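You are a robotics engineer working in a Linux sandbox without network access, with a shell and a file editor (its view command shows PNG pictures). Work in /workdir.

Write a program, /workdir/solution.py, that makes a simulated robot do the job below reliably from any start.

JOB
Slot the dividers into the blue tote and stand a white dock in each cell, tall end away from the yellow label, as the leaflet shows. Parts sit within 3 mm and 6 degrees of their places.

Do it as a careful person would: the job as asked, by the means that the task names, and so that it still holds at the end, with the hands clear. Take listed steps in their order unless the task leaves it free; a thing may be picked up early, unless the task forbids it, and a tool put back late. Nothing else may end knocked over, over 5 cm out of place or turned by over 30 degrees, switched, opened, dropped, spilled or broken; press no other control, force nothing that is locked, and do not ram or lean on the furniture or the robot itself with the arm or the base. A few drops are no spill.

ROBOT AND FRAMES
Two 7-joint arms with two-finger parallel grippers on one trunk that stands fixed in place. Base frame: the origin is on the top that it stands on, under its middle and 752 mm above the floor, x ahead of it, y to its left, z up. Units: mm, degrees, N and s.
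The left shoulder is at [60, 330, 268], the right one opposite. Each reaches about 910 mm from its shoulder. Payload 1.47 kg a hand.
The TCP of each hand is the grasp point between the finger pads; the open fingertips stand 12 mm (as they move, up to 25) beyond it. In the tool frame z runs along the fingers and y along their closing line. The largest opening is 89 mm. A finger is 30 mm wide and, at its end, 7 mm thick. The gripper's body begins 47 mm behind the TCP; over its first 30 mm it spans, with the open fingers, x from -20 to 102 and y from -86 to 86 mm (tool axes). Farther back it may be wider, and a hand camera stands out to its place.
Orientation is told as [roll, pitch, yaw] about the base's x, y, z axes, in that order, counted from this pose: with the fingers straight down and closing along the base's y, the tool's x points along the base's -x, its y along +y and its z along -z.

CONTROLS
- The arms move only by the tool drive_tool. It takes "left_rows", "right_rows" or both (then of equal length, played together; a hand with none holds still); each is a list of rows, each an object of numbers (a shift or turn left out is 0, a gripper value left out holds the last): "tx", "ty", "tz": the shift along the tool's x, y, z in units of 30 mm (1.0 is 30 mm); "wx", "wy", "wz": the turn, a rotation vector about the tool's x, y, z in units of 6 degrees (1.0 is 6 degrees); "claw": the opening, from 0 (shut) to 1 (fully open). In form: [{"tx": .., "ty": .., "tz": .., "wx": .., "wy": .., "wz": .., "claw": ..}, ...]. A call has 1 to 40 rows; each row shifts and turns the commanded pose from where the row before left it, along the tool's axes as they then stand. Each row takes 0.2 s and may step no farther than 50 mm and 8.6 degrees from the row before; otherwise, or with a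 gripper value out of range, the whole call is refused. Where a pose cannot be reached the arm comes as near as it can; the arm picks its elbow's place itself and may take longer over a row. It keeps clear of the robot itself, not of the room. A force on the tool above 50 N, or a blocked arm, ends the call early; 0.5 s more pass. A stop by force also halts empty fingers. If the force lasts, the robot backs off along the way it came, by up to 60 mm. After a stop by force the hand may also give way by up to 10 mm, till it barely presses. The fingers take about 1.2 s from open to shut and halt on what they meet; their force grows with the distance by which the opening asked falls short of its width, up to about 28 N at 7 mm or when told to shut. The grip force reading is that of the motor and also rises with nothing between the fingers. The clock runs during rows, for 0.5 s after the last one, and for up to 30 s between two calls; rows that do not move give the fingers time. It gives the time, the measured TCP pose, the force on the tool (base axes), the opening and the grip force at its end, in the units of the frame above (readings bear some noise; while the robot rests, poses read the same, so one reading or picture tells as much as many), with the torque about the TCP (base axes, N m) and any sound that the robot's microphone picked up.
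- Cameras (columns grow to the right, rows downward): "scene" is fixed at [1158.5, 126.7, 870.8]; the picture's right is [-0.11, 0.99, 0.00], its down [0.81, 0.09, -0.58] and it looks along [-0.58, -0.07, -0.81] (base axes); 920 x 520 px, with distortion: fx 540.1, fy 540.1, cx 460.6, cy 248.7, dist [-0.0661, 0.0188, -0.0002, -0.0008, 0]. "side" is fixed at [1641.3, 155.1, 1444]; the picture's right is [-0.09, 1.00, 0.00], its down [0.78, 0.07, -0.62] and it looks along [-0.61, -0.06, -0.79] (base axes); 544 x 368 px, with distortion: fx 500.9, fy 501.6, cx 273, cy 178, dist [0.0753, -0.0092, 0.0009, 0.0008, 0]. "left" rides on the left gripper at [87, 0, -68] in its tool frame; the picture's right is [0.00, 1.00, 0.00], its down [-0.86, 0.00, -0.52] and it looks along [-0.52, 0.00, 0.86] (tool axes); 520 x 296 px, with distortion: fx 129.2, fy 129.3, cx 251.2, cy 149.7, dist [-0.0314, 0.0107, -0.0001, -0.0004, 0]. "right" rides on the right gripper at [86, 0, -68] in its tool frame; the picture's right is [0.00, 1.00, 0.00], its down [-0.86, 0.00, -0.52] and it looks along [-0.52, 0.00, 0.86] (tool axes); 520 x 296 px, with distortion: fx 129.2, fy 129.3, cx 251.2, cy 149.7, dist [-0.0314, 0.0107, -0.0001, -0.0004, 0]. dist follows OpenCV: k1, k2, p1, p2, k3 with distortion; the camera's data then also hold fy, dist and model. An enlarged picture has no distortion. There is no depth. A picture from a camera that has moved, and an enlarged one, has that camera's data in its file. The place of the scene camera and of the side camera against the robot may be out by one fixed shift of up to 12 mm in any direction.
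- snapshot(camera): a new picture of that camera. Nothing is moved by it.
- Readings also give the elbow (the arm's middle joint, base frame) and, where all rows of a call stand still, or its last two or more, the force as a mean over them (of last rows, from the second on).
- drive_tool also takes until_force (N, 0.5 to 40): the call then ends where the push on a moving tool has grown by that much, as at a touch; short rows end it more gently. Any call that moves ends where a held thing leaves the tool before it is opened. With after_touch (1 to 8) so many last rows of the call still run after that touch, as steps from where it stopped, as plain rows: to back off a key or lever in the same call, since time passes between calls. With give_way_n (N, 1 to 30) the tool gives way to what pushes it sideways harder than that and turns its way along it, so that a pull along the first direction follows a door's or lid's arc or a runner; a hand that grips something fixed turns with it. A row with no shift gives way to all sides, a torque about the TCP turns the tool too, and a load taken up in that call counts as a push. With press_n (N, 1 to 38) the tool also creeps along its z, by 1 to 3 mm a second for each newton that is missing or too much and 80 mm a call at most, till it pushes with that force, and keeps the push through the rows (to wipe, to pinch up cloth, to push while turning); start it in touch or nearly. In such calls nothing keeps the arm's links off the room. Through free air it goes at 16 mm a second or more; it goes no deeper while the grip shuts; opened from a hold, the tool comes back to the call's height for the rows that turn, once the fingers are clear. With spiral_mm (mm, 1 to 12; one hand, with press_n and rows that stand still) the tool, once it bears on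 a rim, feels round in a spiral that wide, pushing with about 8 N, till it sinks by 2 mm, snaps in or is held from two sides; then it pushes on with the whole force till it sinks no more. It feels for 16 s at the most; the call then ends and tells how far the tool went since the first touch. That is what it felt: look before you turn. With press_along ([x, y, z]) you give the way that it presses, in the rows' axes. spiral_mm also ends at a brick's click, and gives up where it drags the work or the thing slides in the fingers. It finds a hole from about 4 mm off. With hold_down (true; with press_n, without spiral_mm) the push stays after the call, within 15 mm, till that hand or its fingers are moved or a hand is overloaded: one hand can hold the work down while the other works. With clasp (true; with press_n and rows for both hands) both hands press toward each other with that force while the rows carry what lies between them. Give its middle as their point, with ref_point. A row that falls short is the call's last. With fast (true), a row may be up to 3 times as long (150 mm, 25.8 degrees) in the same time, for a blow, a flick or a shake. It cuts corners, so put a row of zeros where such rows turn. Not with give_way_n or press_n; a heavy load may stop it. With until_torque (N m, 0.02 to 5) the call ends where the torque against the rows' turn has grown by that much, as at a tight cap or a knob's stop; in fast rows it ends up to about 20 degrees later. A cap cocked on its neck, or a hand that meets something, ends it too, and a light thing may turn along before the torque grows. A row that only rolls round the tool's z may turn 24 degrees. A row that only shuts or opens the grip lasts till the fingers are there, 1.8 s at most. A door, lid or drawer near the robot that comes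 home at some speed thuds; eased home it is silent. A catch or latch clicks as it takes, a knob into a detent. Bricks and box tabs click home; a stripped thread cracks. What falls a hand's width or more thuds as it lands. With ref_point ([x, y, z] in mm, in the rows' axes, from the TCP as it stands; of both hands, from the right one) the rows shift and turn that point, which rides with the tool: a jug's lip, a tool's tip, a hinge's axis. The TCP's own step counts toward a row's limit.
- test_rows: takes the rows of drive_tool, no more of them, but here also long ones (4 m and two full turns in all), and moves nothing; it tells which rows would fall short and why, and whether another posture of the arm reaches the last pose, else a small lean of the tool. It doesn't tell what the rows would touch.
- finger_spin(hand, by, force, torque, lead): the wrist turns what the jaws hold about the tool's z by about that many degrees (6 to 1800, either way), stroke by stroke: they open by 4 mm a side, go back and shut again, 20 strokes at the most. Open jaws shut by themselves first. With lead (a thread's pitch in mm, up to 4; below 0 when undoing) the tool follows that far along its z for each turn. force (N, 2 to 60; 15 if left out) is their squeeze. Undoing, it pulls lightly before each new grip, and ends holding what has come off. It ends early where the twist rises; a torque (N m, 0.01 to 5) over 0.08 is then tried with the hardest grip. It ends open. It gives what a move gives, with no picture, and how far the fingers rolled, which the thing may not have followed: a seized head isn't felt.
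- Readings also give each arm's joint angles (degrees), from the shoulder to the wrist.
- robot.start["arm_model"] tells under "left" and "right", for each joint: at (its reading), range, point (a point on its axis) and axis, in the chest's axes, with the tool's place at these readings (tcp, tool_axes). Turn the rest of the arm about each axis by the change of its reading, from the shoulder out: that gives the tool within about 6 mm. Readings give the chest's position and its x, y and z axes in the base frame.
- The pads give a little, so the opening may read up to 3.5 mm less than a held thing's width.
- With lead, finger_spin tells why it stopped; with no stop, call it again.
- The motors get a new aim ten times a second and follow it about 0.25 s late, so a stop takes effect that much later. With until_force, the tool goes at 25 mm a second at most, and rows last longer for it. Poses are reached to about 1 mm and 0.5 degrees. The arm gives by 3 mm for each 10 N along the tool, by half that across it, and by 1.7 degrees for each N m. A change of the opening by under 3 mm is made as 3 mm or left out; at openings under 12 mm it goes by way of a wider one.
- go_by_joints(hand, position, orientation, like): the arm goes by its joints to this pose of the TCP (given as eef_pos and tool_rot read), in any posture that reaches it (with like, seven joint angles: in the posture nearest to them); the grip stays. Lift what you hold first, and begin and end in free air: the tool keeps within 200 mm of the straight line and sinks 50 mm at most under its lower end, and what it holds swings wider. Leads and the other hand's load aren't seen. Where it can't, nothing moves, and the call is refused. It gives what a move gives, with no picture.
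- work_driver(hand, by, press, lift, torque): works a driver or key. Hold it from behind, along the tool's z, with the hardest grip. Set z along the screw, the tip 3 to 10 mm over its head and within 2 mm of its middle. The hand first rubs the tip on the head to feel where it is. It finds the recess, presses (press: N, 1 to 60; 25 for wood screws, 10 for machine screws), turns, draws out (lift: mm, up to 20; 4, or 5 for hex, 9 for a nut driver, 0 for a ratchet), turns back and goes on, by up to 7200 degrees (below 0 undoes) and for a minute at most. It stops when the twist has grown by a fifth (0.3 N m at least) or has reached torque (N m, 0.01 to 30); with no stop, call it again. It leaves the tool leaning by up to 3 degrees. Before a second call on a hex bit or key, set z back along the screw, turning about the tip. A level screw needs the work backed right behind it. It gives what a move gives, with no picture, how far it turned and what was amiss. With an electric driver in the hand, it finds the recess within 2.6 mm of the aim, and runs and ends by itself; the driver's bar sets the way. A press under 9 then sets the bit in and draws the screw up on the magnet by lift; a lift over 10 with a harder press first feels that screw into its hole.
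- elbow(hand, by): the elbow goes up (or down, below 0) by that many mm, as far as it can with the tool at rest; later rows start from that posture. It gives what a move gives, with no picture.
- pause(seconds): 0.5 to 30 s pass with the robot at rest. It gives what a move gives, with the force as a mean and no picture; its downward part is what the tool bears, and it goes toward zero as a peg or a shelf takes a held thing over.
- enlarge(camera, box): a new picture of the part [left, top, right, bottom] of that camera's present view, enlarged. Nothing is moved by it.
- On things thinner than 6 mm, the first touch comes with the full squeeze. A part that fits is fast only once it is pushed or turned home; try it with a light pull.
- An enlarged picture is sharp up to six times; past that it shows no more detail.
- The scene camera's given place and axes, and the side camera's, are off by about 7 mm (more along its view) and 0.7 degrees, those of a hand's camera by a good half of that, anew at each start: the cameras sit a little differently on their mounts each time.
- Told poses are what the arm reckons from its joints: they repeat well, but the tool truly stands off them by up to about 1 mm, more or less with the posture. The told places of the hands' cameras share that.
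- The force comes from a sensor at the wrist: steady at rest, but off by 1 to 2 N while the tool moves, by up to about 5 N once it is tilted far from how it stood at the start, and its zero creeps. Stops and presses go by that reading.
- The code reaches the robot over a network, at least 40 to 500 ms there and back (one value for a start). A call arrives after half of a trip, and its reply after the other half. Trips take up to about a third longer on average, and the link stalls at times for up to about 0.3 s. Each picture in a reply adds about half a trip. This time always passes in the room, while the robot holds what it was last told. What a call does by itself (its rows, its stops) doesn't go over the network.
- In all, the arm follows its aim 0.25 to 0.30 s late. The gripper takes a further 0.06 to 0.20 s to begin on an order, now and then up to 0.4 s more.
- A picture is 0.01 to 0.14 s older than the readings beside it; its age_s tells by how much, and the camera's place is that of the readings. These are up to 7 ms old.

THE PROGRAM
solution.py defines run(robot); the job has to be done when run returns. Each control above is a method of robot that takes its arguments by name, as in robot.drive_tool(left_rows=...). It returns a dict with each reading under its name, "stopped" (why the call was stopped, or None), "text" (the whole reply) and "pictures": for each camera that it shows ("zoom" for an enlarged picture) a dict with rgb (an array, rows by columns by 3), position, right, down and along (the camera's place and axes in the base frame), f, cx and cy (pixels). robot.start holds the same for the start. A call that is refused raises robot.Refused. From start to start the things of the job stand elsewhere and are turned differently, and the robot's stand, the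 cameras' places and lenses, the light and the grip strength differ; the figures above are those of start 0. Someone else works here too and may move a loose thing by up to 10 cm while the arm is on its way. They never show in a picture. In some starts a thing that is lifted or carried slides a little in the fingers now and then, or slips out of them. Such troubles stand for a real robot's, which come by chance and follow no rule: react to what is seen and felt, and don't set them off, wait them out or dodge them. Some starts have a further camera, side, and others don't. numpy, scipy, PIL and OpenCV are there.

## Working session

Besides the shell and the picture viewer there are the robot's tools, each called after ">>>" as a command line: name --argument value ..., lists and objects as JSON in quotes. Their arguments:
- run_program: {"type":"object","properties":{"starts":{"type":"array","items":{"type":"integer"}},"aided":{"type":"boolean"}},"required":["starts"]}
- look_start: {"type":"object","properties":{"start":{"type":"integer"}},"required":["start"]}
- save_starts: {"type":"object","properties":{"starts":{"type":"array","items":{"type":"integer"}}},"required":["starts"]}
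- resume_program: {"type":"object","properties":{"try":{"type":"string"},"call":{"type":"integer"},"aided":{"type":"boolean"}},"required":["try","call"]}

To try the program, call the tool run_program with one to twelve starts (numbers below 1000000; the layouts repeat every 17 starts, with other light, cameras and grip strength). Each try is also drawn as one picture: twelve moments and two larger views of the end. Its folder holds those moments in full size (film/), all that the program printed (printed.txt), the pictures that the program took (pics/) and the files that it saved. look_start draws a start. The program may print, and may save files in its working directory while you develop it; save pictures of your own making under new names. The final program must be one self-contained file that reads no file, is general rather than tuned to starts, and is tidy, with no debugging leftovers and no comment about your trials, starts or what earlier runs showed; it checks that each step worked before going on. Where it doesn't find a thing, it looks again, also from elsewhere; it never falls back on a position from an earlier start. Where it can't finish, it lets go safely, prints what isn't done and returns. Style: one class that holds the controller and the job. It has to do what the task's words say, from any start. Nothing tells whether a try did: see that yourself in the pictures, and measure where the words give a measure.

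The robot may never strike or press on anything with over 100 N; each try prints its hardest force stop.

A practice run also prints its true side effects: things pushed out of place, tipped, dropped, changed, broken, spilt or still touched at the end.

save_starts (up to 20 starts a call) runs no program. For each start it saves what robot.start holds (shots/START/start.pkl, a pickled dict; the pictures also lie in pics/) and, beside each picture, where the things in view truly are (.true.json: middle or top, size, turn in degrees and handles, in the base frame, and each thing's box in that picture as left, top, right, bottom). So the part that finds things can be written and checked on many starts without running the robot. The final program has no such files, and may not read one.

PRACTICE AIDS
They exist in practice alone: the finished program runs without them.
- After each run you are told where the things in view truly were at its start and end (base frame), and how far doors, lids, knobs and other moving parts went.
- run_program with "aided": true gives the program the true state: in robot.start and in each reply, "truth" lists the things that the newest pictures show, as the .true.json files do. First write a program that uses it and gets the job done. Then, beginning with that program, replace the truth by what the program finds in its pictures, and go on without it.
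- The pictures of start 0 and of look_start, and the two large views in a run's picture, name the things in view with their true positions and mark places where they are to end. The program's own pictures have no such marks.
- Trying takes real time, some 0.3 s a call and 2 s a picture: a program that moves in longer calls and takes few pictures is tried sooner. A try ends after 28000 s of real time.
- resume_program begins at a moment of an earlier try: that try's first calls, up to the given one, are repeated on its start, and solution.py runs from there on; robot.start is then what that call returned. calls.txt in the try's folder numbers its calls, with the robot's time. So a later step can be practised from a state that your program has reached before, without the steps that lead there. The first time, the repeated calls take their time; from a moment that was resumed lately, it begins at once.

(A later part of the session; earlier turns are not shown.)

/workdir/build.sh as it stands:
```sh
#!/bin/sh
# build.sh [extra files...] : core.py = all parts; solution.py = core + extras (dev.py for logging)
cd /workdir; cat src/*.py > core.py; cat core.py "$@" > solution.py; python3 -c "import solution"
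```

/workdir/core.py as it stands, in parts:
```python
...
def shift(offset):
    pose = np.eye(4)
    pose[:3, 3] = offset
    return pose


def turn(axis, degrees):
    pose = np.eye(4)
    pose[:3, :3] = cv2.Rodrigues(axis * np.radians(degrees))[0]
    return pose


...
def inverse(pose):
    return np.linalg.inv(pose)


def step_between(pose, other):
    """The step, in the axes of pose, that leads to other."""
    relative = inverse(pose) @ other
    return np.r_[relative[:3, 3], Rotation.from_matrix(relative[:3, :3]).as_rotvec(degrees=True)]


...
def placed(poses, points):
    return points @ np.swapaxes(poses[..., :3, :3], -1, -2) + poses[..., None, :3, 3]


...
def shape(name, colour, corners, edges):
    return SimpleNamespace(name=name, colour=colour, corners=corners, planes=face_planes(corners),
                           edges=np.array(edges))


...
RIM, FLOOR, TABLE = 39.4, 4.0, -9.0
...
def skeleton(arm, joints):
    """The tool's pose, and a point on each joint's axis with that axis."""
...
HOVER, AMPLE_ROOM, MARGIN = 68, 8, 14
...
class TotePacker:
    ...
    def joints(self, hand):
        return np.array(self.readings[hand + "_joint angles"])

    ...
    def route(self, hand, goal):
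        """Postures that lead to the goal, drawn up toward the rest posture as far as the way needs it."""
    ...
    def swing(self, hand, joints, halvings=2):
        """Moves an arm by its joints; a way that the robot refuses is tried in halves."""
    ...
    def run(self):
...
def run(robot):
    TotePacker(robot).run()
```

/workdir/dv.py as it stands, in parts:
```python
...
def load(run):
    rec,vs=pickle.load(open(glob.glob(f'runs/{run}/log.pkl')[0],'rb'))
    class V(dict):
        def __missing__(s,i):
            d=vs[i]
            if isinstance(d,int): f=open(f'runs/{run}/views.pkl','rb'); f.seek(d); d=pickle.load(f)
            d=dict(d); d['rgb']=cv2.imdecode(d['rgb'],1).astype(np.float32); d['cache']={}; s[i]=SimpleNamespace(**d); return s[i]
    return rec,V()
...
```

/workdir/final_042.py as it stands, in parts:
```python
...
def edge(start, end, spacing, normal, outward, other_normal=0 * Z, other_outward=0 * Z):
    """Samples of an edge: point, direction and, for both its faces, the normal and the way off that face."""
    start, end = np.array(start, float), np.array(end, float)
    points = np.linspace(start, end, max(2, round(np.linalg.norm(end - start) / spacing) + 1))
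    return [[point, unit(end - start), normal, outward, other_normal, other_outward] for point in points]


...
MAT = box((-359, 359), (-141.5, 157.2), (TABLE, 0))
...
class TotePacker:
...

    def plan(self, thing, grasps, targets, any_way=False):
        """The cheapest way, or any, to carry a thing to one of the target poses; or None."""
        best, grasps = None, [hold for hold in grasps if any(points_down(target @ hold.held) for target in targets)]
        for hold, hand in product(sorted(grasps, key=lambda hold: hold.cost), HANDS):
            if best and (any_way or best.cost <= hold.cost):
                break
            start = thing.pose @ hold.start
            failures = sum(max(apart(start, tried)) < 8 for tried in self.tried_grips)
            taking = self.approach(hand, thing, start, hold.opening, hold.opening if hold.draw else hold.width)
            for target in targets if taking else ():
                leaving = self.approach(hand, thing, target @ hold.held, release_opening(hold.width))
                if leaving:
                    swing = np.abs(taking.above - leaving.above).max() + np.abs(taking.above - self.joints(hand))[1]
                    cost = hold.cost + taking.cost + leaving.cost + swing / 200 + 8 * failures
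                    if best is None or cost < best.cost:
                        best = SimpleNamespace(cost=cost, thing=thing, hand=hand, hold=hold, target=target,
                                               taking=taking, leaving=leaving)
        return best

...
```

View /workdir/v/a.png

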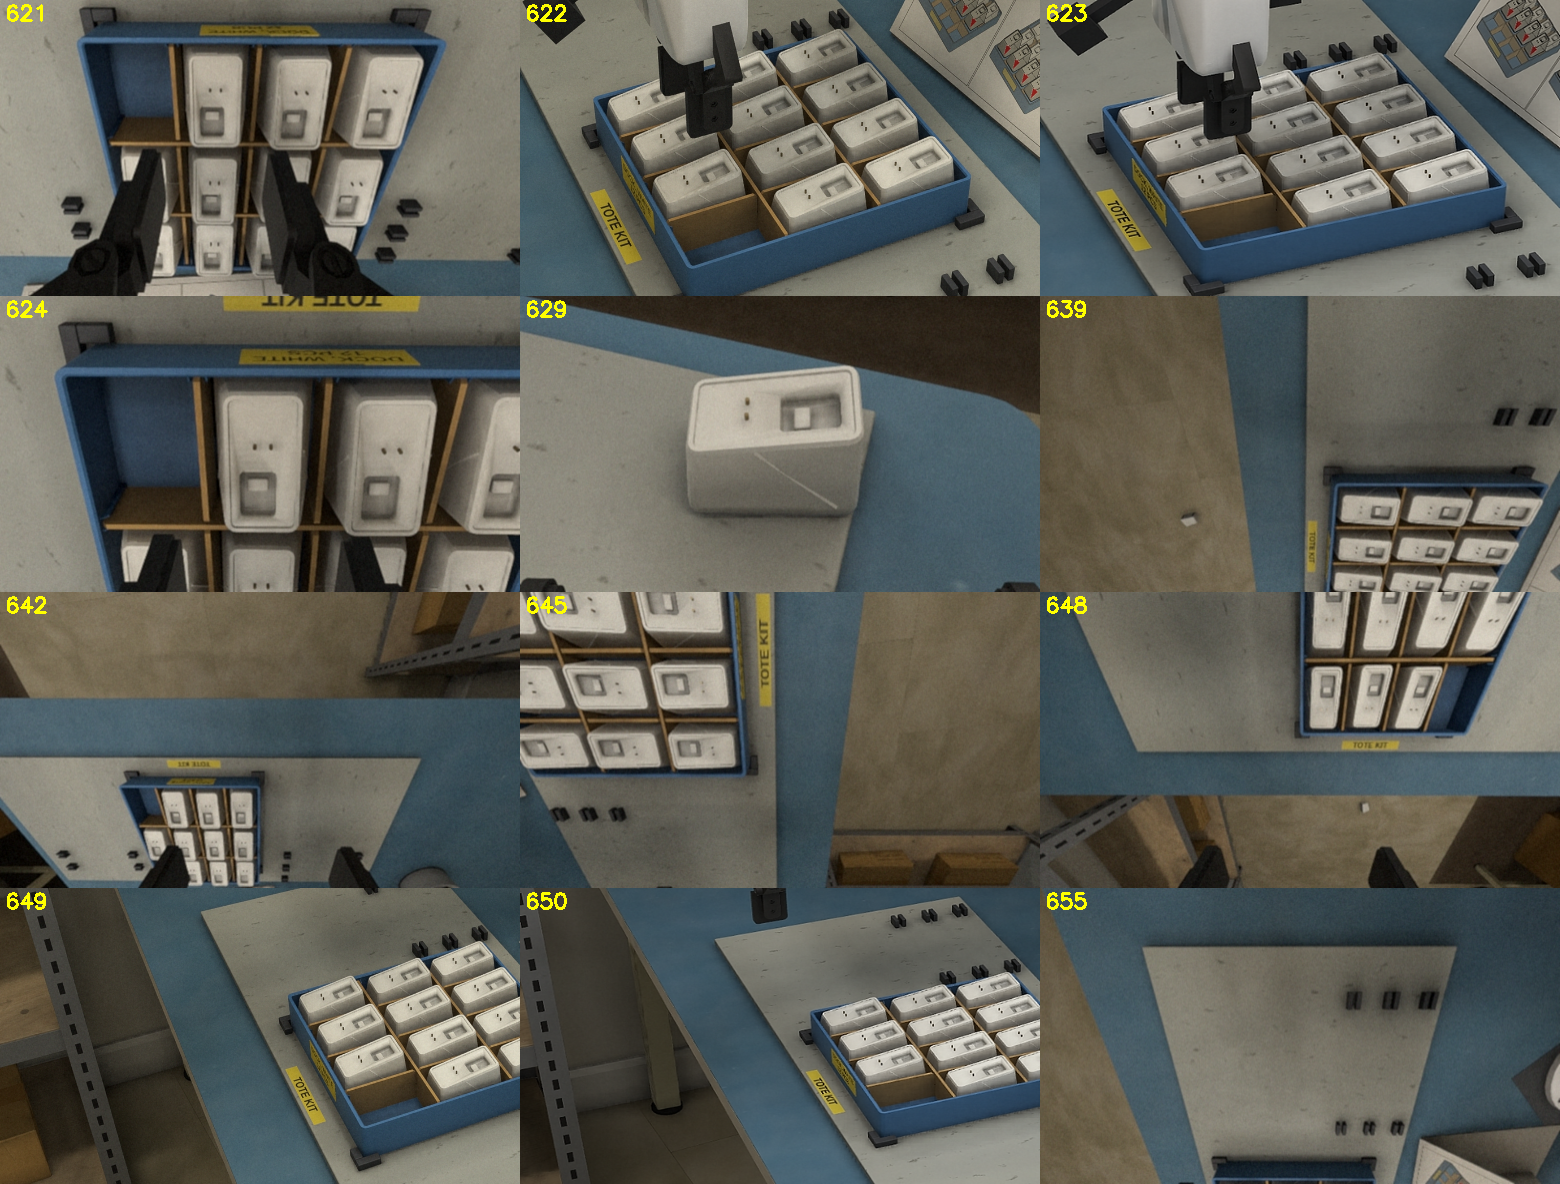

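```bash
cd /workdir && cat sim.py simall.sh; cat dev.py | head -80
```

```text
"""planner-only dry run on the saved layouts"""
from dv import *
L=pickle.load(open('layouts.pkl','rb'))
class Rb:
    class Refused(Exception): pass
class Dry(TotePacker):
    def __init__(s,i):
        r=Rb(); r.start=pickle.load(open(f'shots/{i}/start.pkl','rb')); super().__init__(r); s.i=i; s.log=[]; s.moves=0
    def setj(s,h,q):
        p=skeleton(s.arms[h],q)[0]; s.readings[h+'_joint angles']=q; s.readings[h+'_eef_pos']=p[:3,3]; s.readings[h+'_tool_rot']=Rotation.from_matrix((p@FINGERS_DOWN)[:3,:3]).as_euler('xyz',degrees=True)
    def call(s,c,**a): s.moves+=1; s.setj(a['hand'],np.array(a['like']))
    def glide(s,h,g,**k):
        q=s.joints(h); a=s.tool(h); st=step_between(a,g)
        for f in (.25,.5,.75,1):
            q=solve(s.arms[h],a@motion(st*f),q)
            if q is None: s.log.append('!noik'); return True
            if s.rests and s.places and not getattr(s,'lf',0):
                r=s.room(h,[q],hand_balls(s.opening(h)),NO_SOLIDS)
                if r<0: s.log.append('!%.0f'%r)
        s.setj(h,q); return True
    def set_jaws(s,h,o): s.readings[h+'_opening']=min(WIDEST,max(o,getattr(s,'w',0)))
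    def view(s,c,p=None): return make_view(s.robot.start['pictures'][c],c,s.mounts[c],s.body({h:a.at for h,a in s.arms.items()}))
    def calibrate_hand(s,h): pass
    def calibrate_fixed(s,c):
        s.tote=L[s.i]['F']; super().calibrate_fixed(c)
    def find_leaflet(s,views):
        super().find_leaflet([v for v in views if v.camera!='side']); s.log.append(str(step_between(L[s.i]['F'],s.leaflet)[[0,1,2,5]].round()))
    def measure_tote(s):
        for h in (90,-90): s.go_look(s.tote[:3,3],140,s.heading()+h)
    def find_parts(s,h=()):
        if s.things: return
        for u,h in product((-250,250),(0,180)): s.go_look(placed(s.tote,np.array([[u,10,0]]))[0],220,s.heading()+h)
        N=lambda k,p: SimpleNamespace(kind=k,pose=p,score=1)
        s.things=[N(LONG,s.tote@shift([-240,v,17])) for v in (64,102,140)]+[N(CROSS,s.tote@shift([240,v,17])) for v in (64,102)]+[N(DOCK,D) for D in L[s.i]['docks']]
        s.things=[t for t in s.things if step_between(s.tote,t.pose)[1]<240]
        s.places=s.places[:len(s.things)]
    def fit(s,k,p,*a):
        f=settled(k,inverse(s.tote)@p); return SimpleNamespace(kind=k,pose=p if f is None else s.tote@f,score=1)
    def tote_views(s,*a): return []
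    def free_hands(s): raise KeyError
    def pick(s,p):
        s.w=p.hold.width; s.log.append('%s%s%s%.0f'%(p.thing.kind.name[0],p.hand[0].upper(),'' if abs(step_between(s.tote,p.target)[0])<100 else '*%.0f:'%np.degrees(np.arccos(-(p.thing.pose@p.hold.start)[2,2]*.99999)),p.taking.cost+p.leaving.cost)); super().pick(p)
    def move_leaflet(s,g):
        s.log.append('LEAF%.0f'%step_between(s.leaflet,g)[0]); s.lf=1; s.w=3; f=s.find_leaflet; s.find_leaflet=lambda *a:0; super().move_leaflet(g); s.lf=0
if __name__=='__main__':
  for i in map(int,sys.argv[1:]):
    t=time.time(); d=Dry(i); 
    try: d.run()
    except KeyError: pickle.dump({k:v for k,v in vars(d).items() if k not in('robot','find_leaflet')},open(f'v/dry{i}.pkl','wb'))
    print(i,[step_between(d.tote,t.pose)[[0,1,5]].round() for t in d.things if not d.seated(t)][:2],' '.join(d.log),'moves',d.moves,'%.0fs'%(time.time()-t),flush=True)
export OMP_NUM_THREADS=1; (timeout 560 python3 sim.py 0 1 2 3 4 5 6 7 > v/s1.txt 2>&1 &  timeout 560 python3 sim.py 8 9 10 11 12 13 14 15 16 > v/s2.txt 2>&1; wait); grep -hv "is packed" v/s1.txt v/s2.txt | uniq | cut -c1-280


# ================= DEV ONLY
import sys, pickle, time, traceback, resource
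np.set_printoptions(precision=1, suppress=True, linewidth=200)
DROPS, MAX_SURVEYS, SLIDE = [], 14, 0
def slim(v):
    d = dict(vars(v)); d['cache'] = {}; d['rgb'] = cv2.imencode('.png', v.rgb.astype(np.uint8))[1]; return d
class Dev(TotePacker):
    def __init__(s, robot):
        if 'scene' not in robot.start['pictures']:
            robot.start['pictures'] = {}
            for c in ('scene', 'left', 'right', 'side'):
                with suppress(Exception): q = robot.snapshot(camera=c); robot.start['pictures'][c] = q['pictures'][c]
        s.rec = []; s.n = 0; s.t0 = time.time(); s.depth = 0; s.vs = {}; s.vf = open('views.pkl', 'wb')
        s.last = []; s.looking = 0; s.surveys = 0; s.fresh = True; s.random = np.random.default_rng(int(robot.start['pictures']['scene']['rgb'].sum()))
        s.rates = DROPS and DROPS[s.random.integers(len(DROPS))]; super().__init__(robot)
    def loc(s, p): return step_between(s.tote, p) if s.tote is not None else step_between(np.eye(4), p)
    def call(s, control, **a):
        s.n += 1
        try: r = super().call(control, **a)
        except s.robot.Refused as e:
            print('REFUSED', s.n, control, e); raise
        if r.get('stopped'): print('  stop', s.n, control, r['stopped'][:60], *[np.array(s.readings[h + '_wrist_force']) for h in HANDS if h + '_rows' in a])
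        if control == 'go_by_joints':
            d = s.joints(a['hand']) - a['like']
            if np.abs(d).max() > 16: print('  like off', s.n, np.array(a['like']), d)
        return r
    def err(s, kind, pose):
        T = [t for t in s.readings.get('truth') or [] if kind.name in t['name']]
        if not T: return ''
        t = min(T, key=lambda t: np.linalg.norm(t['centre'] - pose[:3, 3]))
        y = np.degrees(np.arctan2(pose[1, 0], pose[0, 0])); m = 360 if kind is DOCK else 180
        return 'ERR %s yaw %.1f tilt %.0f/%s' % ((pose[:3, 3] - t['centre']) @ s.tote[:3, :3], (y - t['yaw'] + m / 2) % m - m / 2, np.degrees(np.arccos(np.clip(pose[2, 2], -1, 1))), t['tilt'])
    def keep(s, views):
        for v in views:
            if not hasattr(v, 'id'): v.id = len(s.vs); s.vs[v.id] = s.vf.tell(); pickle.dump(slim(v), s.vf); s.vf.flush()
        return [v.id for v in views]
    def fit(s, kind, pose, spread, views, *without):
        r = super().fit(kind, pose, spread, views, *without); who = [f.name for f in traceback.extract_stack() if f.name in ('pick', 'put', 'line_up', 'survey', 'run')][-1]
        s.rec.append(dict(who=who, n=s.n, kind=kind.name, pose=pose, spread=spread, views=s.keep(views), solids=s.solids(*without).astype(np.float32), out=r.pose, score=r.score, truth=s.readings.get('truth'), tote=s.tote))
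        if who == 'line_up': print('  fit', len(s.rec) - 1, who, kind.name, '%.2f' % r.score, 'moved', step_between(pose, r.pose), s.err(kind, r.pose))
        return r
    def anchor(s, view, kind, pose, spread, *a):
        if kind is FINGERS: view.fingers = 1
        p = view.pose; r = super().anchor(view, kind, pose, spread, *a); d = step_between(pose, view.pose @ inverse(p) @ pose)
        if r < .45 or spread[0] > 2 or np.abs(d[:2]).max() > 1.8: print('    anchor', view.camera, kind.name, d, '%.2f' % r, s.keep([view]))
        return r
    def adopt(s, found, views):
        old = list(s.things); s.quiet = 1; super().adopt(found, views); s.quiet = 0; has = lambda t, L: any(t is o for o in L)
        for t in s.things:
            if not has(t, old): print('  adopt', t.kind.name, '%.2f' % t.score, s.loc(t.pose), s.err(t.kind, t.pose))
        for t in old:
            if not has(t, s.things): print('  replaced', t.kind.name, '%.2f' % t.score, s.loc(t.pose))
        rest = sorted((f for f in found if all(np.linalg.norm(f.pose[:3, 3] - t.pose[:3, 3]) > 20 for t in s.things)), key=lambda f: -f.score)
        for f in rest[:2]: print('  other', f.kind.name, '%.2f' % f.score, s.loc(f.pose))
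    def recognise(s, thing, spread, views):
        n = len(s.rec); r = super().recognise(thing, spread, views); i = max(range(n, len(s.rec)), key=lambda i: s.rec[i]['score'])
        print('  fit', i, s.rec[i]['who'], r.kind.name, '%.2f' % r.score, 'alt %.2f' % min(q['score'] for q in s.rec[n:]), 'moved', step_between(thing.pose, r.pose), s.err(r.kind, r.pose))
        if s.rec[i]['who'] == 'pick' and s.fresh and s.random.random() < SLIDE * (1 if r.kind is DOCK else .4):
            o = s.random.choice([-1, 1]) * s.random.uniform(6, 26 if r.kind is DOCK else 16); r.pose = r.pose @ shift(o * (Y if r.kind is DOCK else X)); print('  SLIDE %.0f' % o); s.fresh = False
        return r
    def forget(s, t):
        if not getattr(s, 'quiet', 0): print('  forget', t.kind.name, s.loc(t.pose))
        super().forget(t)
    def view(s, *a):
        v = super().view(*a); s.last += [v] * s.looking; return v
    def survey(s, point, fallen):
        s.surveys += 1; assert s.surveys <= MAX_SURVEYS
        print('SURVEY', s.n, s.loc(shift(point))[:3], fallen, 'real %.0f' % (time.time() - s.t0)); s.last = []; s.looking = 1; before = [(t.kind.name, t.pose, t.score) for t in s.things]; r = super().survey(point, fallen); s.looking = 0
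        T = [t for t in s.readings.get('truth') or [] if all(np.linalg.norm(t['centre'] - o.pose[:3, 3]) > 6 for o in s.things)]
        if len(T) < 4: print('  LOST', len(s.rec), [(t['name'][:5], s.loc(shift(t['centre']) @ turn(Z, t['yaw']))[[0, 1, 2, 5]].round().tolist(), t['tilt']) for t in T])
        s.rec.append(dict(who='hunt', kind='', score=0, point=point, fallen=fallen, before=before, views=s.keep([v for v in s.last if not hasattr(v, 'fingers')]), things=[(t.kind.name, t.pose) for t in s.things], lost=T, truth=s.readings.get('truth'), tote=s.tote, leaflet=s.leaflet)); s.last = []
        return r
    def put(s, p):
        if DROPS and any(p.thing is t for t in s.first) and s.random.random() < s.rates[p.thing.kind is DOCK] and s.fresh:
            a = s.joints(p.hand); s.travel(p.hand, a + s.random.uniform(0.05, .85) * (p.leaving.above - a)); s.fresh = False
            w = unit((p.target - s.tool(p.hand))[:3, 3] * [1, 1, 0]) @ s.tool(p.hand)[:3, :3] * .9; print('  DROP', s.n)
            s.call('drive_tool', **{p.hand + '_rows': [dict(tx=w[0], ty=w[1], tz=w[2], claw=min(1, (s.opening(p.hand) + 20) / WIDEST))] * 3}); s.set_jaws(p.hand, 0); s.check_load()
        super().put(p); s.surveys = 0; s.fresh = s.seated(p.thing); print('  SEATED' if s.fresh else '  UNSEATED', s.loc(p.thing.pose))
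```

```bash
cd /workdir && python3 - <<'E'
import json,numpy as np,cv2
from core import *
T=shift([492.4,207.6,9])@turn(Z,41)
def back(n,px,z=TABLE):
    j=json.load(open(f'runs/042_start316/pics/{n}_zoom.json')); im=cv2.imread(f'runs/042_start316/pics/{n}_zoom.png'); s=im.shape[1]/520
    d=np.array(j['along'])+np.array(j['right'])*(px[0]*s-j['cx'])/j['f']+np.array(j['down'])*(px[1]*s-j['cy'])/j['f']
    p=np.array(j['position']); q=p+d*(9+z-p[2])/d[2]; return (inverse(T)@np.r_[q,1])[:3].round()
print('front',back(642,(100,698-592)),back(642,(400,699-592)),'mat',back(642,(100,757-592),0))
print('629',back(629,(640-520,333-296)),back(629,(985-520,398-296)),back(629,(1038-520,428-296)),back(629,(873-520,411-296),0))
print(back(639,(1215-1040,300-296)),back(639,(1255-1040,585-296)))
E
```

```text
front [ 117. -225.   -9.] [-301. -222.   -9.] mat [ 146. -146.    0.]
629 [385. -15.  -9.] [ 390. -191.   -9.] [ 379. -216.   -9.] [ 361. -141.    0.]
[-257. -223.   -9.] [  78. -223.   -9.]
```

```bash
cd /workdir && cat > t70.py <<'E'
"""how near to the table's front edge do loads pass"""
from sim import *
class P(Dry):
    def travel(s,h,g):
        a=s.joints(h); stops=[a]+list(s.route(h,g))
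        if s.load:
            p=np.array([step_between(s.tote,skeleton(s.arms[h],q)[0]@inverse(s.load.grip))[:3] for x,y in zip(stops,stops[1:]) for q in np.linspace(x,y,12)])
            s.out.append((s.load.thing.kind.name[0],h[0],p[0],p[-1],p[:,1].min(),p[:,2].max(),np.linalg.norm(np.diff(p,axis=0),axis=1).sum(),len(stops)-1,p[:,0].max()))
        for j in stops[1:]: s.swing(h,j)
R={}
for i in map(int,sys.argv[2:]):
    d=P(i); d.out=[]; t=time.time()
    try: d.run()
    except KeyError: print('FAILED',i)
    R[i]=d.out; print(i,' '.join(d.log),'%.0fs'%(time.time()-t),flush=True)
pickle.dump(R,open(sys.argv[1],'wb'))
E
cat > t71.py <<'E'
import pickle,sys,numpy as np
R={**pickle.load(open('v/p1.pkl','rb')),**pickle.load(open('v/p2.pkl','rb'))}
A=[c for r in R.values() for c in r]; y=np.array([c[4] for c in A]); z=np.array([c[5] for c in A]); b=np.array([min(c[2][1],c[3][1])-c[4] for c in A])
print(len(A),'y<',{t:int((y<t).sum()) for t in(-100,-120,-140,-160,-200)},'bulge>',{t:int((b>t).sum()) for t in(10,25,50)},'z>',{t:int((z>t).sum()) for t in(120,150,200,300)},'len',np.mean([c[6] for c in A]).round(),'stops',np.mean([c[7] for c in A]).round(2))
for i,r in R.items():
    for c in r:
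        if c[4]<-135 or c[5]>200: print(i,c[0],c[1],c[2][:2].round(),c[3][:2].round(),'y %.0f z %.0f len %.0f n %d'%c[4:8])
E
export OMP_NUM_THREADS=1; (timeout 570 python3 t70.py v/p1.pkl 0 1 2 3 4 5 6 7 > v/s1.txt 2>&1 & timeout 570 python3 t70.py v/p2.pkl 8 9 10 11 12 13 14 15 16 > v/s2.txt 2>&1; wait); grep -hv "is packed" v/s1.txt v/s2.txt | cut -c1-200; python3 t71.py
```

```text
0 [ 24. 218. -12.   7.] [ 10. 202.  -9.   5.] lL0 lL0 lL0 cL3 cL6 dL1 dL0 dL0 dL1 dL1 dL0 dL1 dL13 dL*45:26 dL1 dR*45:0 dR0 LEAF130 dL*15:0 dL0 dL*30:1 dL1 LEAF-130 34s
1 [ 26. 241. -13.   6.] [ 30. 205.  -9.   5.] lL0 lL0 lL0 cL7 cL21 dL1 dL0 dL0 dL1 dL1 dL0 dL6 dL10 dL26 dR*45:0 dR0 LEAF130 dL0 dL1 LEAF-130 31s
2 [-19. 211.  -6.   1.] [-11. 206.  -9.   0.] lL0 lL0 lL1 cL14 cL3 dL1 dL0 dL0 dL1 dL1 dL0 dL3 dL19 dL*30:12 dL1 LEAF130 dL0 dL0 dL1 LEAF-130 39s
3 [  4. 201.  -5.   1.] [ 13. 195.  -9.   1.] lR0 lR0 lR0 cR0 cR0 dR5 dL2 dL0 dL1 dL1 dR0 dR0 dR1 dR1 dR0 dR0 dR*15:0 dR1 10s
4 [ 66. 223. -11.  -5.] [ 59. 203.  -9.  -6.] lL0 lL0 lL0 cL0 cL0 dL1 dL0 dL0 dL1 dL1 dL0 dL1 dL1 dL2 dL10 dL12 LEAF130 dL*30:0 dL1 LEAF-130 21s
5 [-54. 222.  -9.  -6.] [-48. 211.  -9.  -7.] lL3 lR0 lL0 cL7 cL21 dR1 dL0 dL1 dL1 dL1 dR0 dL12 dL6 dR*45:0 dR1 LEAF130 dL0 dL*45:1 dL0 dL*45:0 dL1 LEAF-130 56s
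6 [ 47. 198.  -5.  -1.] [ 38. 190.  -9.  -1.] lL0 lL0 lL0 cL0 cL0 dL1 dL0 dL0 dL1 dL1 dL0 dL0 dL1 dL3 dL*30:5 dL1 dL*30:2 dL0 LEAF130 dL1 LEAF-130 28s
7 [ 27. 203.  -5.   3.] [ 38. 192.  -9.   3.] lL0 lL0 lL0 cL0 cL0 dL1 dL0 dL0 dL1 dL1 dL0 dL0 dL1 dL1 dL14 dL2 LEAF130 dL1 LEAF-130 17s
8 [ 39. 202.  -8.  -9.] [ 47. 207.  -9.  -9.] lL0 lL0 lL0 cL0 cL0 dL1 dL0 dL0 dL1 dL1 dL0 dL0 dL1 dL1 dL*45:3 dL10 LEAF130 dL*45:1 dL0 LEAF-130 20s
9 [-49. 209. -12.   3.] [-22. 200.  -9.   5.] lR0 lR0 lR0 cL0 cL0 dR1 dL1 dR0 dL1 dL1 dL0 dR0 dR1 dL1 dR0 dL1 dL1 8s
10 [ 51. 222. -13.   9.] [ 65. 205.  -9.   7.] lL0 lL0 lL0 cL1 cL3 dL1 dL0 dL0 dL1 dL1 dL0 dL2 dL5 dL10 dL*30:6 dL0 dL*60:19 dL0 dL*60:23 dL1 25s
11 [ 68. 203.  -9.  -4.] [ 70. 205.  -9.  -4.] lL0 lL0 lL0 cL0 cL0 dL1 dL0 dL0 dL1 dL1 dL0 dL0 dL3 dL1 dL0 dL2 dL*60:2 dL1 11s
12 [ 64. 195. -12.   3.] [ 70. 188.  -9.   2.] lL0 lL0 lL0 cL0 cL0 dR1 dL0 dL0 dL1 dL1 dL0 dL0 dL2 dL2 dL0 dL2 dL*45:4 dL2 11s
13 [ 11. 193. -13.   1.] [ 12. 202.  -9.   0.] lL0 lL0 lL0 cL8 cL4 dL1 dL0 dL0 dL1 dL1 dL0 dL4 dL7 dL24 dL7 dL*45:10 dL1 LEAF130 dL1 LEAF-130 23s
14 [ 13. 218. -11.   6.] [ 19. 209.  -9.   5.] lL1 lL0 lL0 cL10 cL3 dR1 dL0 dL0 dL1 dL1 dL0 dL2 dL*30:9 dL1 dL*30:24 dL1 LEAF130 dL0 dL0 dL0 LEAF-130 71s
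15 [ -0. 210.  -8.  -4.] [  5. 192.  -9.  -3.] lL0 lL0 lL0 cL2 cL4 dL1 dL0 dL0 dL1 dL1 dL0 dL4 dL15 dL8 dL4 dL25 LEAF130 dL0 LEAF-130 22s
16 [-26. 223. -14.   6.] [  8. 190.  -9.   2.] lR0 lR0 lR0 cL0 cL1 dL1 dL1 dL1 dR1 dR1 dL4 dR0 dL2 dR1 dL6 dR0 !noik dR1 11s
311 y< {-100: 53, -120: 25, -140: 8, -160: 5, -200: 1} bulge> {10: 38, 25: 13, 50: 4} z> {120: 11, 150: 1, 200: 0, 300: 0} len 256.0 stops 1.11
0 d r [ 177. -166.] [-170.  -50.] y -166 z 133 len 414 n 3
1 d r [ 161. -147.] [-170.  -95.] y -259 z 98 len 451 n 2
5 d l [ 229. -149.] [-170.  -95.] y -159 z 91 len 412 n 1
6 d l [ 156. -161.] [245.  -5.] y -161 z 91 len 190 n 1
10 d l [ 318. -106.] [-170.  -95.] y -148 z 91 len 505 n 1
14 d l [ 172. -166.] [-170.  -95.] y -169 z 131 len 406 n 2
16 d l [ 258. -161.] [-26. -73.] y -161 z 100 len 300 n 1
16 d r [-353. -126.] [ 26. -73.] y -151 z 102 len 399 n 1
```

```bash
cd /workdir && grep -n "swing = np.abs" src/*.py && python3 - <<'E'
import re,glob
f=[f for f in glob.glob('src/*.py') if 'swing = np.abs' in open(f).read()][0]
s=open(f).read()
old='''                    swing = np.abs(taking.above - leaving.above).max() + np.abs(taking.above - self.joints(hand))[1]
                    cost = hold.cost + taking.cost + leaving.cost + swing / 200 + 8 * failures
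'''
new='''                    cost = hold.cost + taking.cost + leaving.cost + 8 * failures
                    cost += self.way_cost(hand, taking.above, leaving.above)
'''
assert old in s
s=s.replace(old,new)
old='''    def plan(self, thing, grasps, targets, any_way=False):
'''
new='''    def way_cost(self, hand, start, end):
        """The cost of a carry between two postures: a little for a wide swing, more for nearing the table's edge."""
        swing = np.abs(start - end).max() + np.abs(start - self.joints(hand))[1]
        midway = inverse(self.tote) @ skeleton(self.arms[hand], (start + end) / 2)[0]
        return swing / 200 + max(0, MAT[0, 1] + 50 - midway[1, 3]) / 10

'''+old
assert old in s
s=s.replace(old,new)
open(f,'w').write(s)
E
./build.sh
export OMP_NUM_THREADS=1; (timeout 570 python3 t70.py v/p1.pkl 0 1 2 3 4 5 6 7 > v/s1.txt 2>&1 & timeout 570 python3 t70.py v/p2.pkl 8 9 10 11 12 13 14 15 16 > v/s2.txt 2>&1; wait); grep -hv "is packed" v/s1.txt v/s2.txt | cut -c1-3,45-200; python3 t71.py
```

```text
src/f_job.py:152:                    swing = np.abs(taking.above - leaving.above).max() + np.abs(taking.above - self.joints(hand))[1]
0 [] lL0 lL0 lL0 cL3 cL6 dL1 dL0 dL0 dL1 dL1 dL0 dL1 dL13 dL*45:26 dL1 dR*45:0 dR0 LEAF130 dL*15:0 dL0 dL*30:1 dL1 LEAF-130 42s
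1 [] lL0 lL0 lL0 cL7 cL21 dL1 dL0 dL0 dL1 dL1 dL0 dL6 dL10 dL26 dR*45:0 dR0 LEAF130 dL0 dL1 LEAF-130 36s
2 [] lL0 lL0 lL1 cL14 cL3 dL1 dL0 dL0 dL1 dL1 dL0 dL3 dL19 dL*30:12 dL1 LEAF130 dL0 dL0 dL1 LEAF-130 49s
3 [] lR0 lR0 lR0 cR0 cR0 dR5 dL2 dL0 dL1 dL1 dR0 dR0 dR1 dR1 dR0 dR0 dR*15:0 dR1 12s
4 [] lL0 lL0 lL0 cL0 cL0 dL1 dL0 dL0 dL1 dL1 dL0 dL1 dL1 dL2 dL10 dL12 LEAF130 dL*30:0 dL1 LEAF-130 21s
5 [] lL3 lR0 lL0 cL7 cL21 dR1 dL0 dL1 dL1 dL1 dR0 dL12 dL6 dR*45:0 dR1 LEAF130 dL0 dL*45:1 dL0 dL*45:0 dL1 LEAF-130 48s
6 [] lL0 lL0 lL0 cL0 cL0 dL1 dL0 dL0 dL1 dL1 dL0 dL0 dL1 dL3 dL*30:5 dL1 dL*30:2 dL0 LEAF130 dL1 LEAF-130 22s
7 [] lL0 lL0 lL0 cL0 cL0 dL1 dL0 dL0 dL1 dL1 dL0 dL0 dL1 dL1 dL14 dL2 LEAF130 dL1 LEAF-130 14s
8 [] lL0 lL0 lL0 cL0 cL0 dL1 dL0 dL0 dL1 dL1 dL0 dL0 dL1 dL1 dL*45:3 dL10 LEAF130 dL*45:1 dL0 LEAF-130 24s
9 [] lR0 lR0 lR0 cL0 cL0 dR1 dL1 dR0 dL1 dL1 dL0 dR0 dR1 dL1 dR0 dL1 dL1 10s
10 .] lL0 lL0 lL0 cL1 cL3 dL1 dL0 dL0 dL1 dL1 dL0 dL2 dL5 dL10 dL*30:6 dL3 dL*60:19 dL0 dL*60:27 dL1 30s
11 .] lL0 lL0 lL0 cL0 cL0 dL1 dL0 dL0 dL1 dL1 dL0 dL0 dL3 dL1 dL0 dL2 dL*45:5 dL1 13s
12 .] lL0 lL0 lL0 cL0 cL0 dR1 dL0 dL0 dL1 dL1 dL0 dL0 dL2 dL2 dL0 dL2 dL*45:4 dL2 13s
13 .] lL0 lL0 lL0 cL8 cL4 dL1 dL0 dL0 dL1 dL1 dL0 dL4 dL7 dL24 dL7 dL*45:10 dL7 LEAF130 dL1 LEAF-130 29s
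14 .] lL1 lL0 lL0 cL10 cL3 dR1 dL0 dL0 dL1 dL1 dL0 dL2 dL*30:9 dL1 dL*30:24 dL1 LEAF130 dL0 dL0 dL0 LEAF-130 71s
15 .] lL0 lL0 lL0 cL2 cL4 dL1 dL0 dL0 dL1 dL1 dL0 dL4 dL15 dL8 dL4 dL25 LEAF130 dL0 LEAF-130 17s
16 .] lR0 lR0 lR0 cL0 cL1 dL1 dL1 dL1 dR1 dR1 dL4 dR0 dL2 dR1 dL6 dR0 !noik dR1 9s
311 y< {-100: 48, -120: 20, -140: 7, -160: 4, -200: 0} bulge> {10: 32, 25: 6, 50: 3} z> {120: 12, 150: 3, 200: 1, 300: 0} len 252.0 stops 1.14
0 d r [ 177. -166.] [-170.  -95.] y -166 z 148 len 507 n 4
1 d r [ 161. -147.] [-170.  -50.] y -147 z 195 len 528 n 3
5 d l [ 229. -149.] [170. -50.] y -149 z 94 len 153 n 1
6 d l [ 156. -161.] [245.  -5.] y -161 z 91 len 190 n 1
10 d l [ 318. -106.] [170. -50.] y -106 z 225 len 587 n 5
14 d l [ 172. -166.] [-170.   -5.] y -171 z 127 len 436 n 3
16 d l [ 258. -161.] [-26. -73.] y -161 z 100 len 300 n 1
16 d r [-353. -126.] [ 26. -73.] y -150 z 102 len 398 n 1
```

```bash
cd /workdir && python3 - <<'E'
f='src/f_job.py'
s=open(f).read()
a=s.index('    def way_cost'); b=s.index('    def plan(self')
s=s[:a]+'''    def way_cost(self, hand, start, end):
        """The cost of a carry between two postures, the more so where it runs high or near the table's edge."""
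        swing = np.abs(start - end).max() + np.abs(start - self.joints(hand))[1]
        way = [skeleton(self.arms[hand], joints)[0][:3, 3] for joints in np.linspace(start, end, 5)[1:-1]]
        _, y, z = placed(inverse(self.tote), np.array(way)).T
        return swing / 200 + (max(0, MAT[0, 1] + 50 - y.min()) + max(0, z.max() - RIM - HOVER)) / 10

'''+s[b:]
open(f,'w').write(s)
E
./build.sh
export OMP_NUM_THREADS=1; (timeout 570 python3 t70.py v/p1.pkl 0 1 2 3 4 5 6 7 > v/s1.txt 2>&1 & timeout 570 python3 t70.py v/p2.pkl 8 9 10 11 12 13 14 15 16 > v/s2.txt 2>&1; wait); grep -hv "is packed" v/s1.txt v/s2.txt | cut -c1-3,90-200; python3 t71.py
```

```text
0 [ dL5 dL13 dL*45:26 dL1 dR*45:0 dL0 LEAF130 dL*15:0 dL0 dL*30:1 dL1 LEAF-130 38s
1 [0 dL6 dL10 dL26 dR*45:0 dL1 LEAF130 dL0 dL1 LEAF-130 34s
2 [0 dL3 dL19 dL*30:12 dL1 LEAF130 dL0 dL0 dL1 LEAF-130 43s
3 [ dR0 dR1 dR1 dR0 dR0 dR*15:0 dR1 12s
4 [ dL1 dL1 dL2 dL10 dL12 LEAF130 dL*30:0 dL1 LEAF-130 20s
5 [1 dL12 dL6 dR*45:0 dR1 LEAF130 dL0 dL*45:1 dL0 dL*45:0 dL1 LEAF-130 48s
6 [ dL0 dL1 dL3 dL*30:5 dL0 dL*30:2 dL0 LEAF130 dL1 LEAF-130 25s
7 [ dL0 dL1 dL1 dL14 dL2 LEAF130 dL1 LEAF-130 15s
8 [ dL0 dL1 dL1 dL*45:3 dL10 LEAF130 dL*45:1 dL0 LEAF-130 23s
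9 [ dR0 dR1 dL1 dR0 dL1 dL1 10s
10 0 dL2 dL5 dL10 dL*30:6 dL3 dL*60:19 dL0 dL*60:27 dL1 29s
11 1 dL0 dL3 dL1 dL0 dL2 dL*45:5 dL1 13s
12 0 dL0 dL2 dL2 dL0 dL2 dL*45:4 dL2 13s
13 0 dL4 dL7 dL24 dL7 dL*45:10 dL1 LEAF130 dL1 LEAF-130 26s
14 L0 dL2 dL*30:9 dL1 dL*30:26 dL9 LEAF130 dL0 dL0 dL0 LEAF-130 65s
15 0 dL4 dL15 dL8 dL4 dL25 LEAF130 dL0 LEAF-130 20s
16 4 dR0 dL2 dR1 dL6 dR0 !noik dR1 11s
311 y< {-100: 48, -120: 20, -140: 7, -160: 4, -200: 0} bulge> {10: 30, 25: 4, 50: 1} z> {120: 13, 150: 3, 200: 1, 300: 0} len 255.0 stops 1.16
0 d r [ 177. -166.] [-170.  -95.] y -166 z 148 len 507 n 4
1 d r [ 161. -147.] [-170.   -5.] y -147 z 197 len 554 n 3
5 d l [ 229. -149.] [170.  -5.] y -149 z 97 len 198 n 1
6 d l [ 156. -161.] [245.  90.] y -161 z 91 len 275 n 2
10 d l [ 318. -106.] [170. -50.] y -106 z 225 len 587 n 5
14 d l [ 172. -166.] [245.  90.] y -171 z 119 len 338 n 2
16 d l [ 258. -161.] [-26. -73.] y -161 z 100 len 300 n 1
16 d r [-353. -126.] [ 26. -73.] y -150 z 102 len 398 n 1
```

```bash
cd /workdir && python3 - <<'E'
f='src/f_job.py'
s=open(f).read()
a=s.index('    def way_cost'); b=s.index('    def plan(self')
s=s[:a]+'''    def way_cost(self, hand, start, end):
        """The cost of a carry between two postures: a little for a wide swing, more for nearing the table's edge."""
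        swing = np.abs(start - end).max() + np.abs(start - self.joints(hand))[1]
        midway = inverse(self.tote) @ skeleton(self.arms[hand], (start + end) / 2)[0]
        return swing / 200 + max(0, MAT[0, 1] + 50 - midway[1, 3]) / 10

'''+s[b:]
open(f,'w').write(s)
E
./build.sh; diff final_042.py solution.py; python3 -c "import solution"; awk 'length>120' solution.py | wc -l; df -h /workdir | tail -1; for n in $(seq 320 335); do echo -n "$n:$((n%17)) "; done
```

```text
1141a1142,1147
>     def way_cost(self, hand, start, end):
>         """The cost of a carry between two postures: a little for a wide swing, more for nearing the table's edge."""
>         swing = np.abs(start - end).max() + np.abs(start - self.joints(hand))[1]
>         midway = inverse(self.tote) @ skeleton(self.arms[hand], (start + end) / 2)[0]
>         return swing / 200 + max(0, MAT[0, 1] + 50 - midway[1, 3]) / 10
> 
1154,1155c1160,1161
<                     swing = np.abs(taking.above - leaving.above).max() + np.abs(taking.above - self.joints(hand))[1]
<                     cost = hold.cost + taking.cost + leaving.cost + swing / 200 + 8 * failures
---
>                     cost = hold.cost + taking.cost + leaving.cost + 8 * failures
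>                     cost += self.way_cost(hand, taking.above, leaving.above)
0
/dev/vda        252G   21G   61G  26% /
320:14 321:15 322:16 323:0 324:1 325:2 326:3 327:4 328:5 329:6 330:7 331:8 332:9 333:10 334:11 335:12 
```

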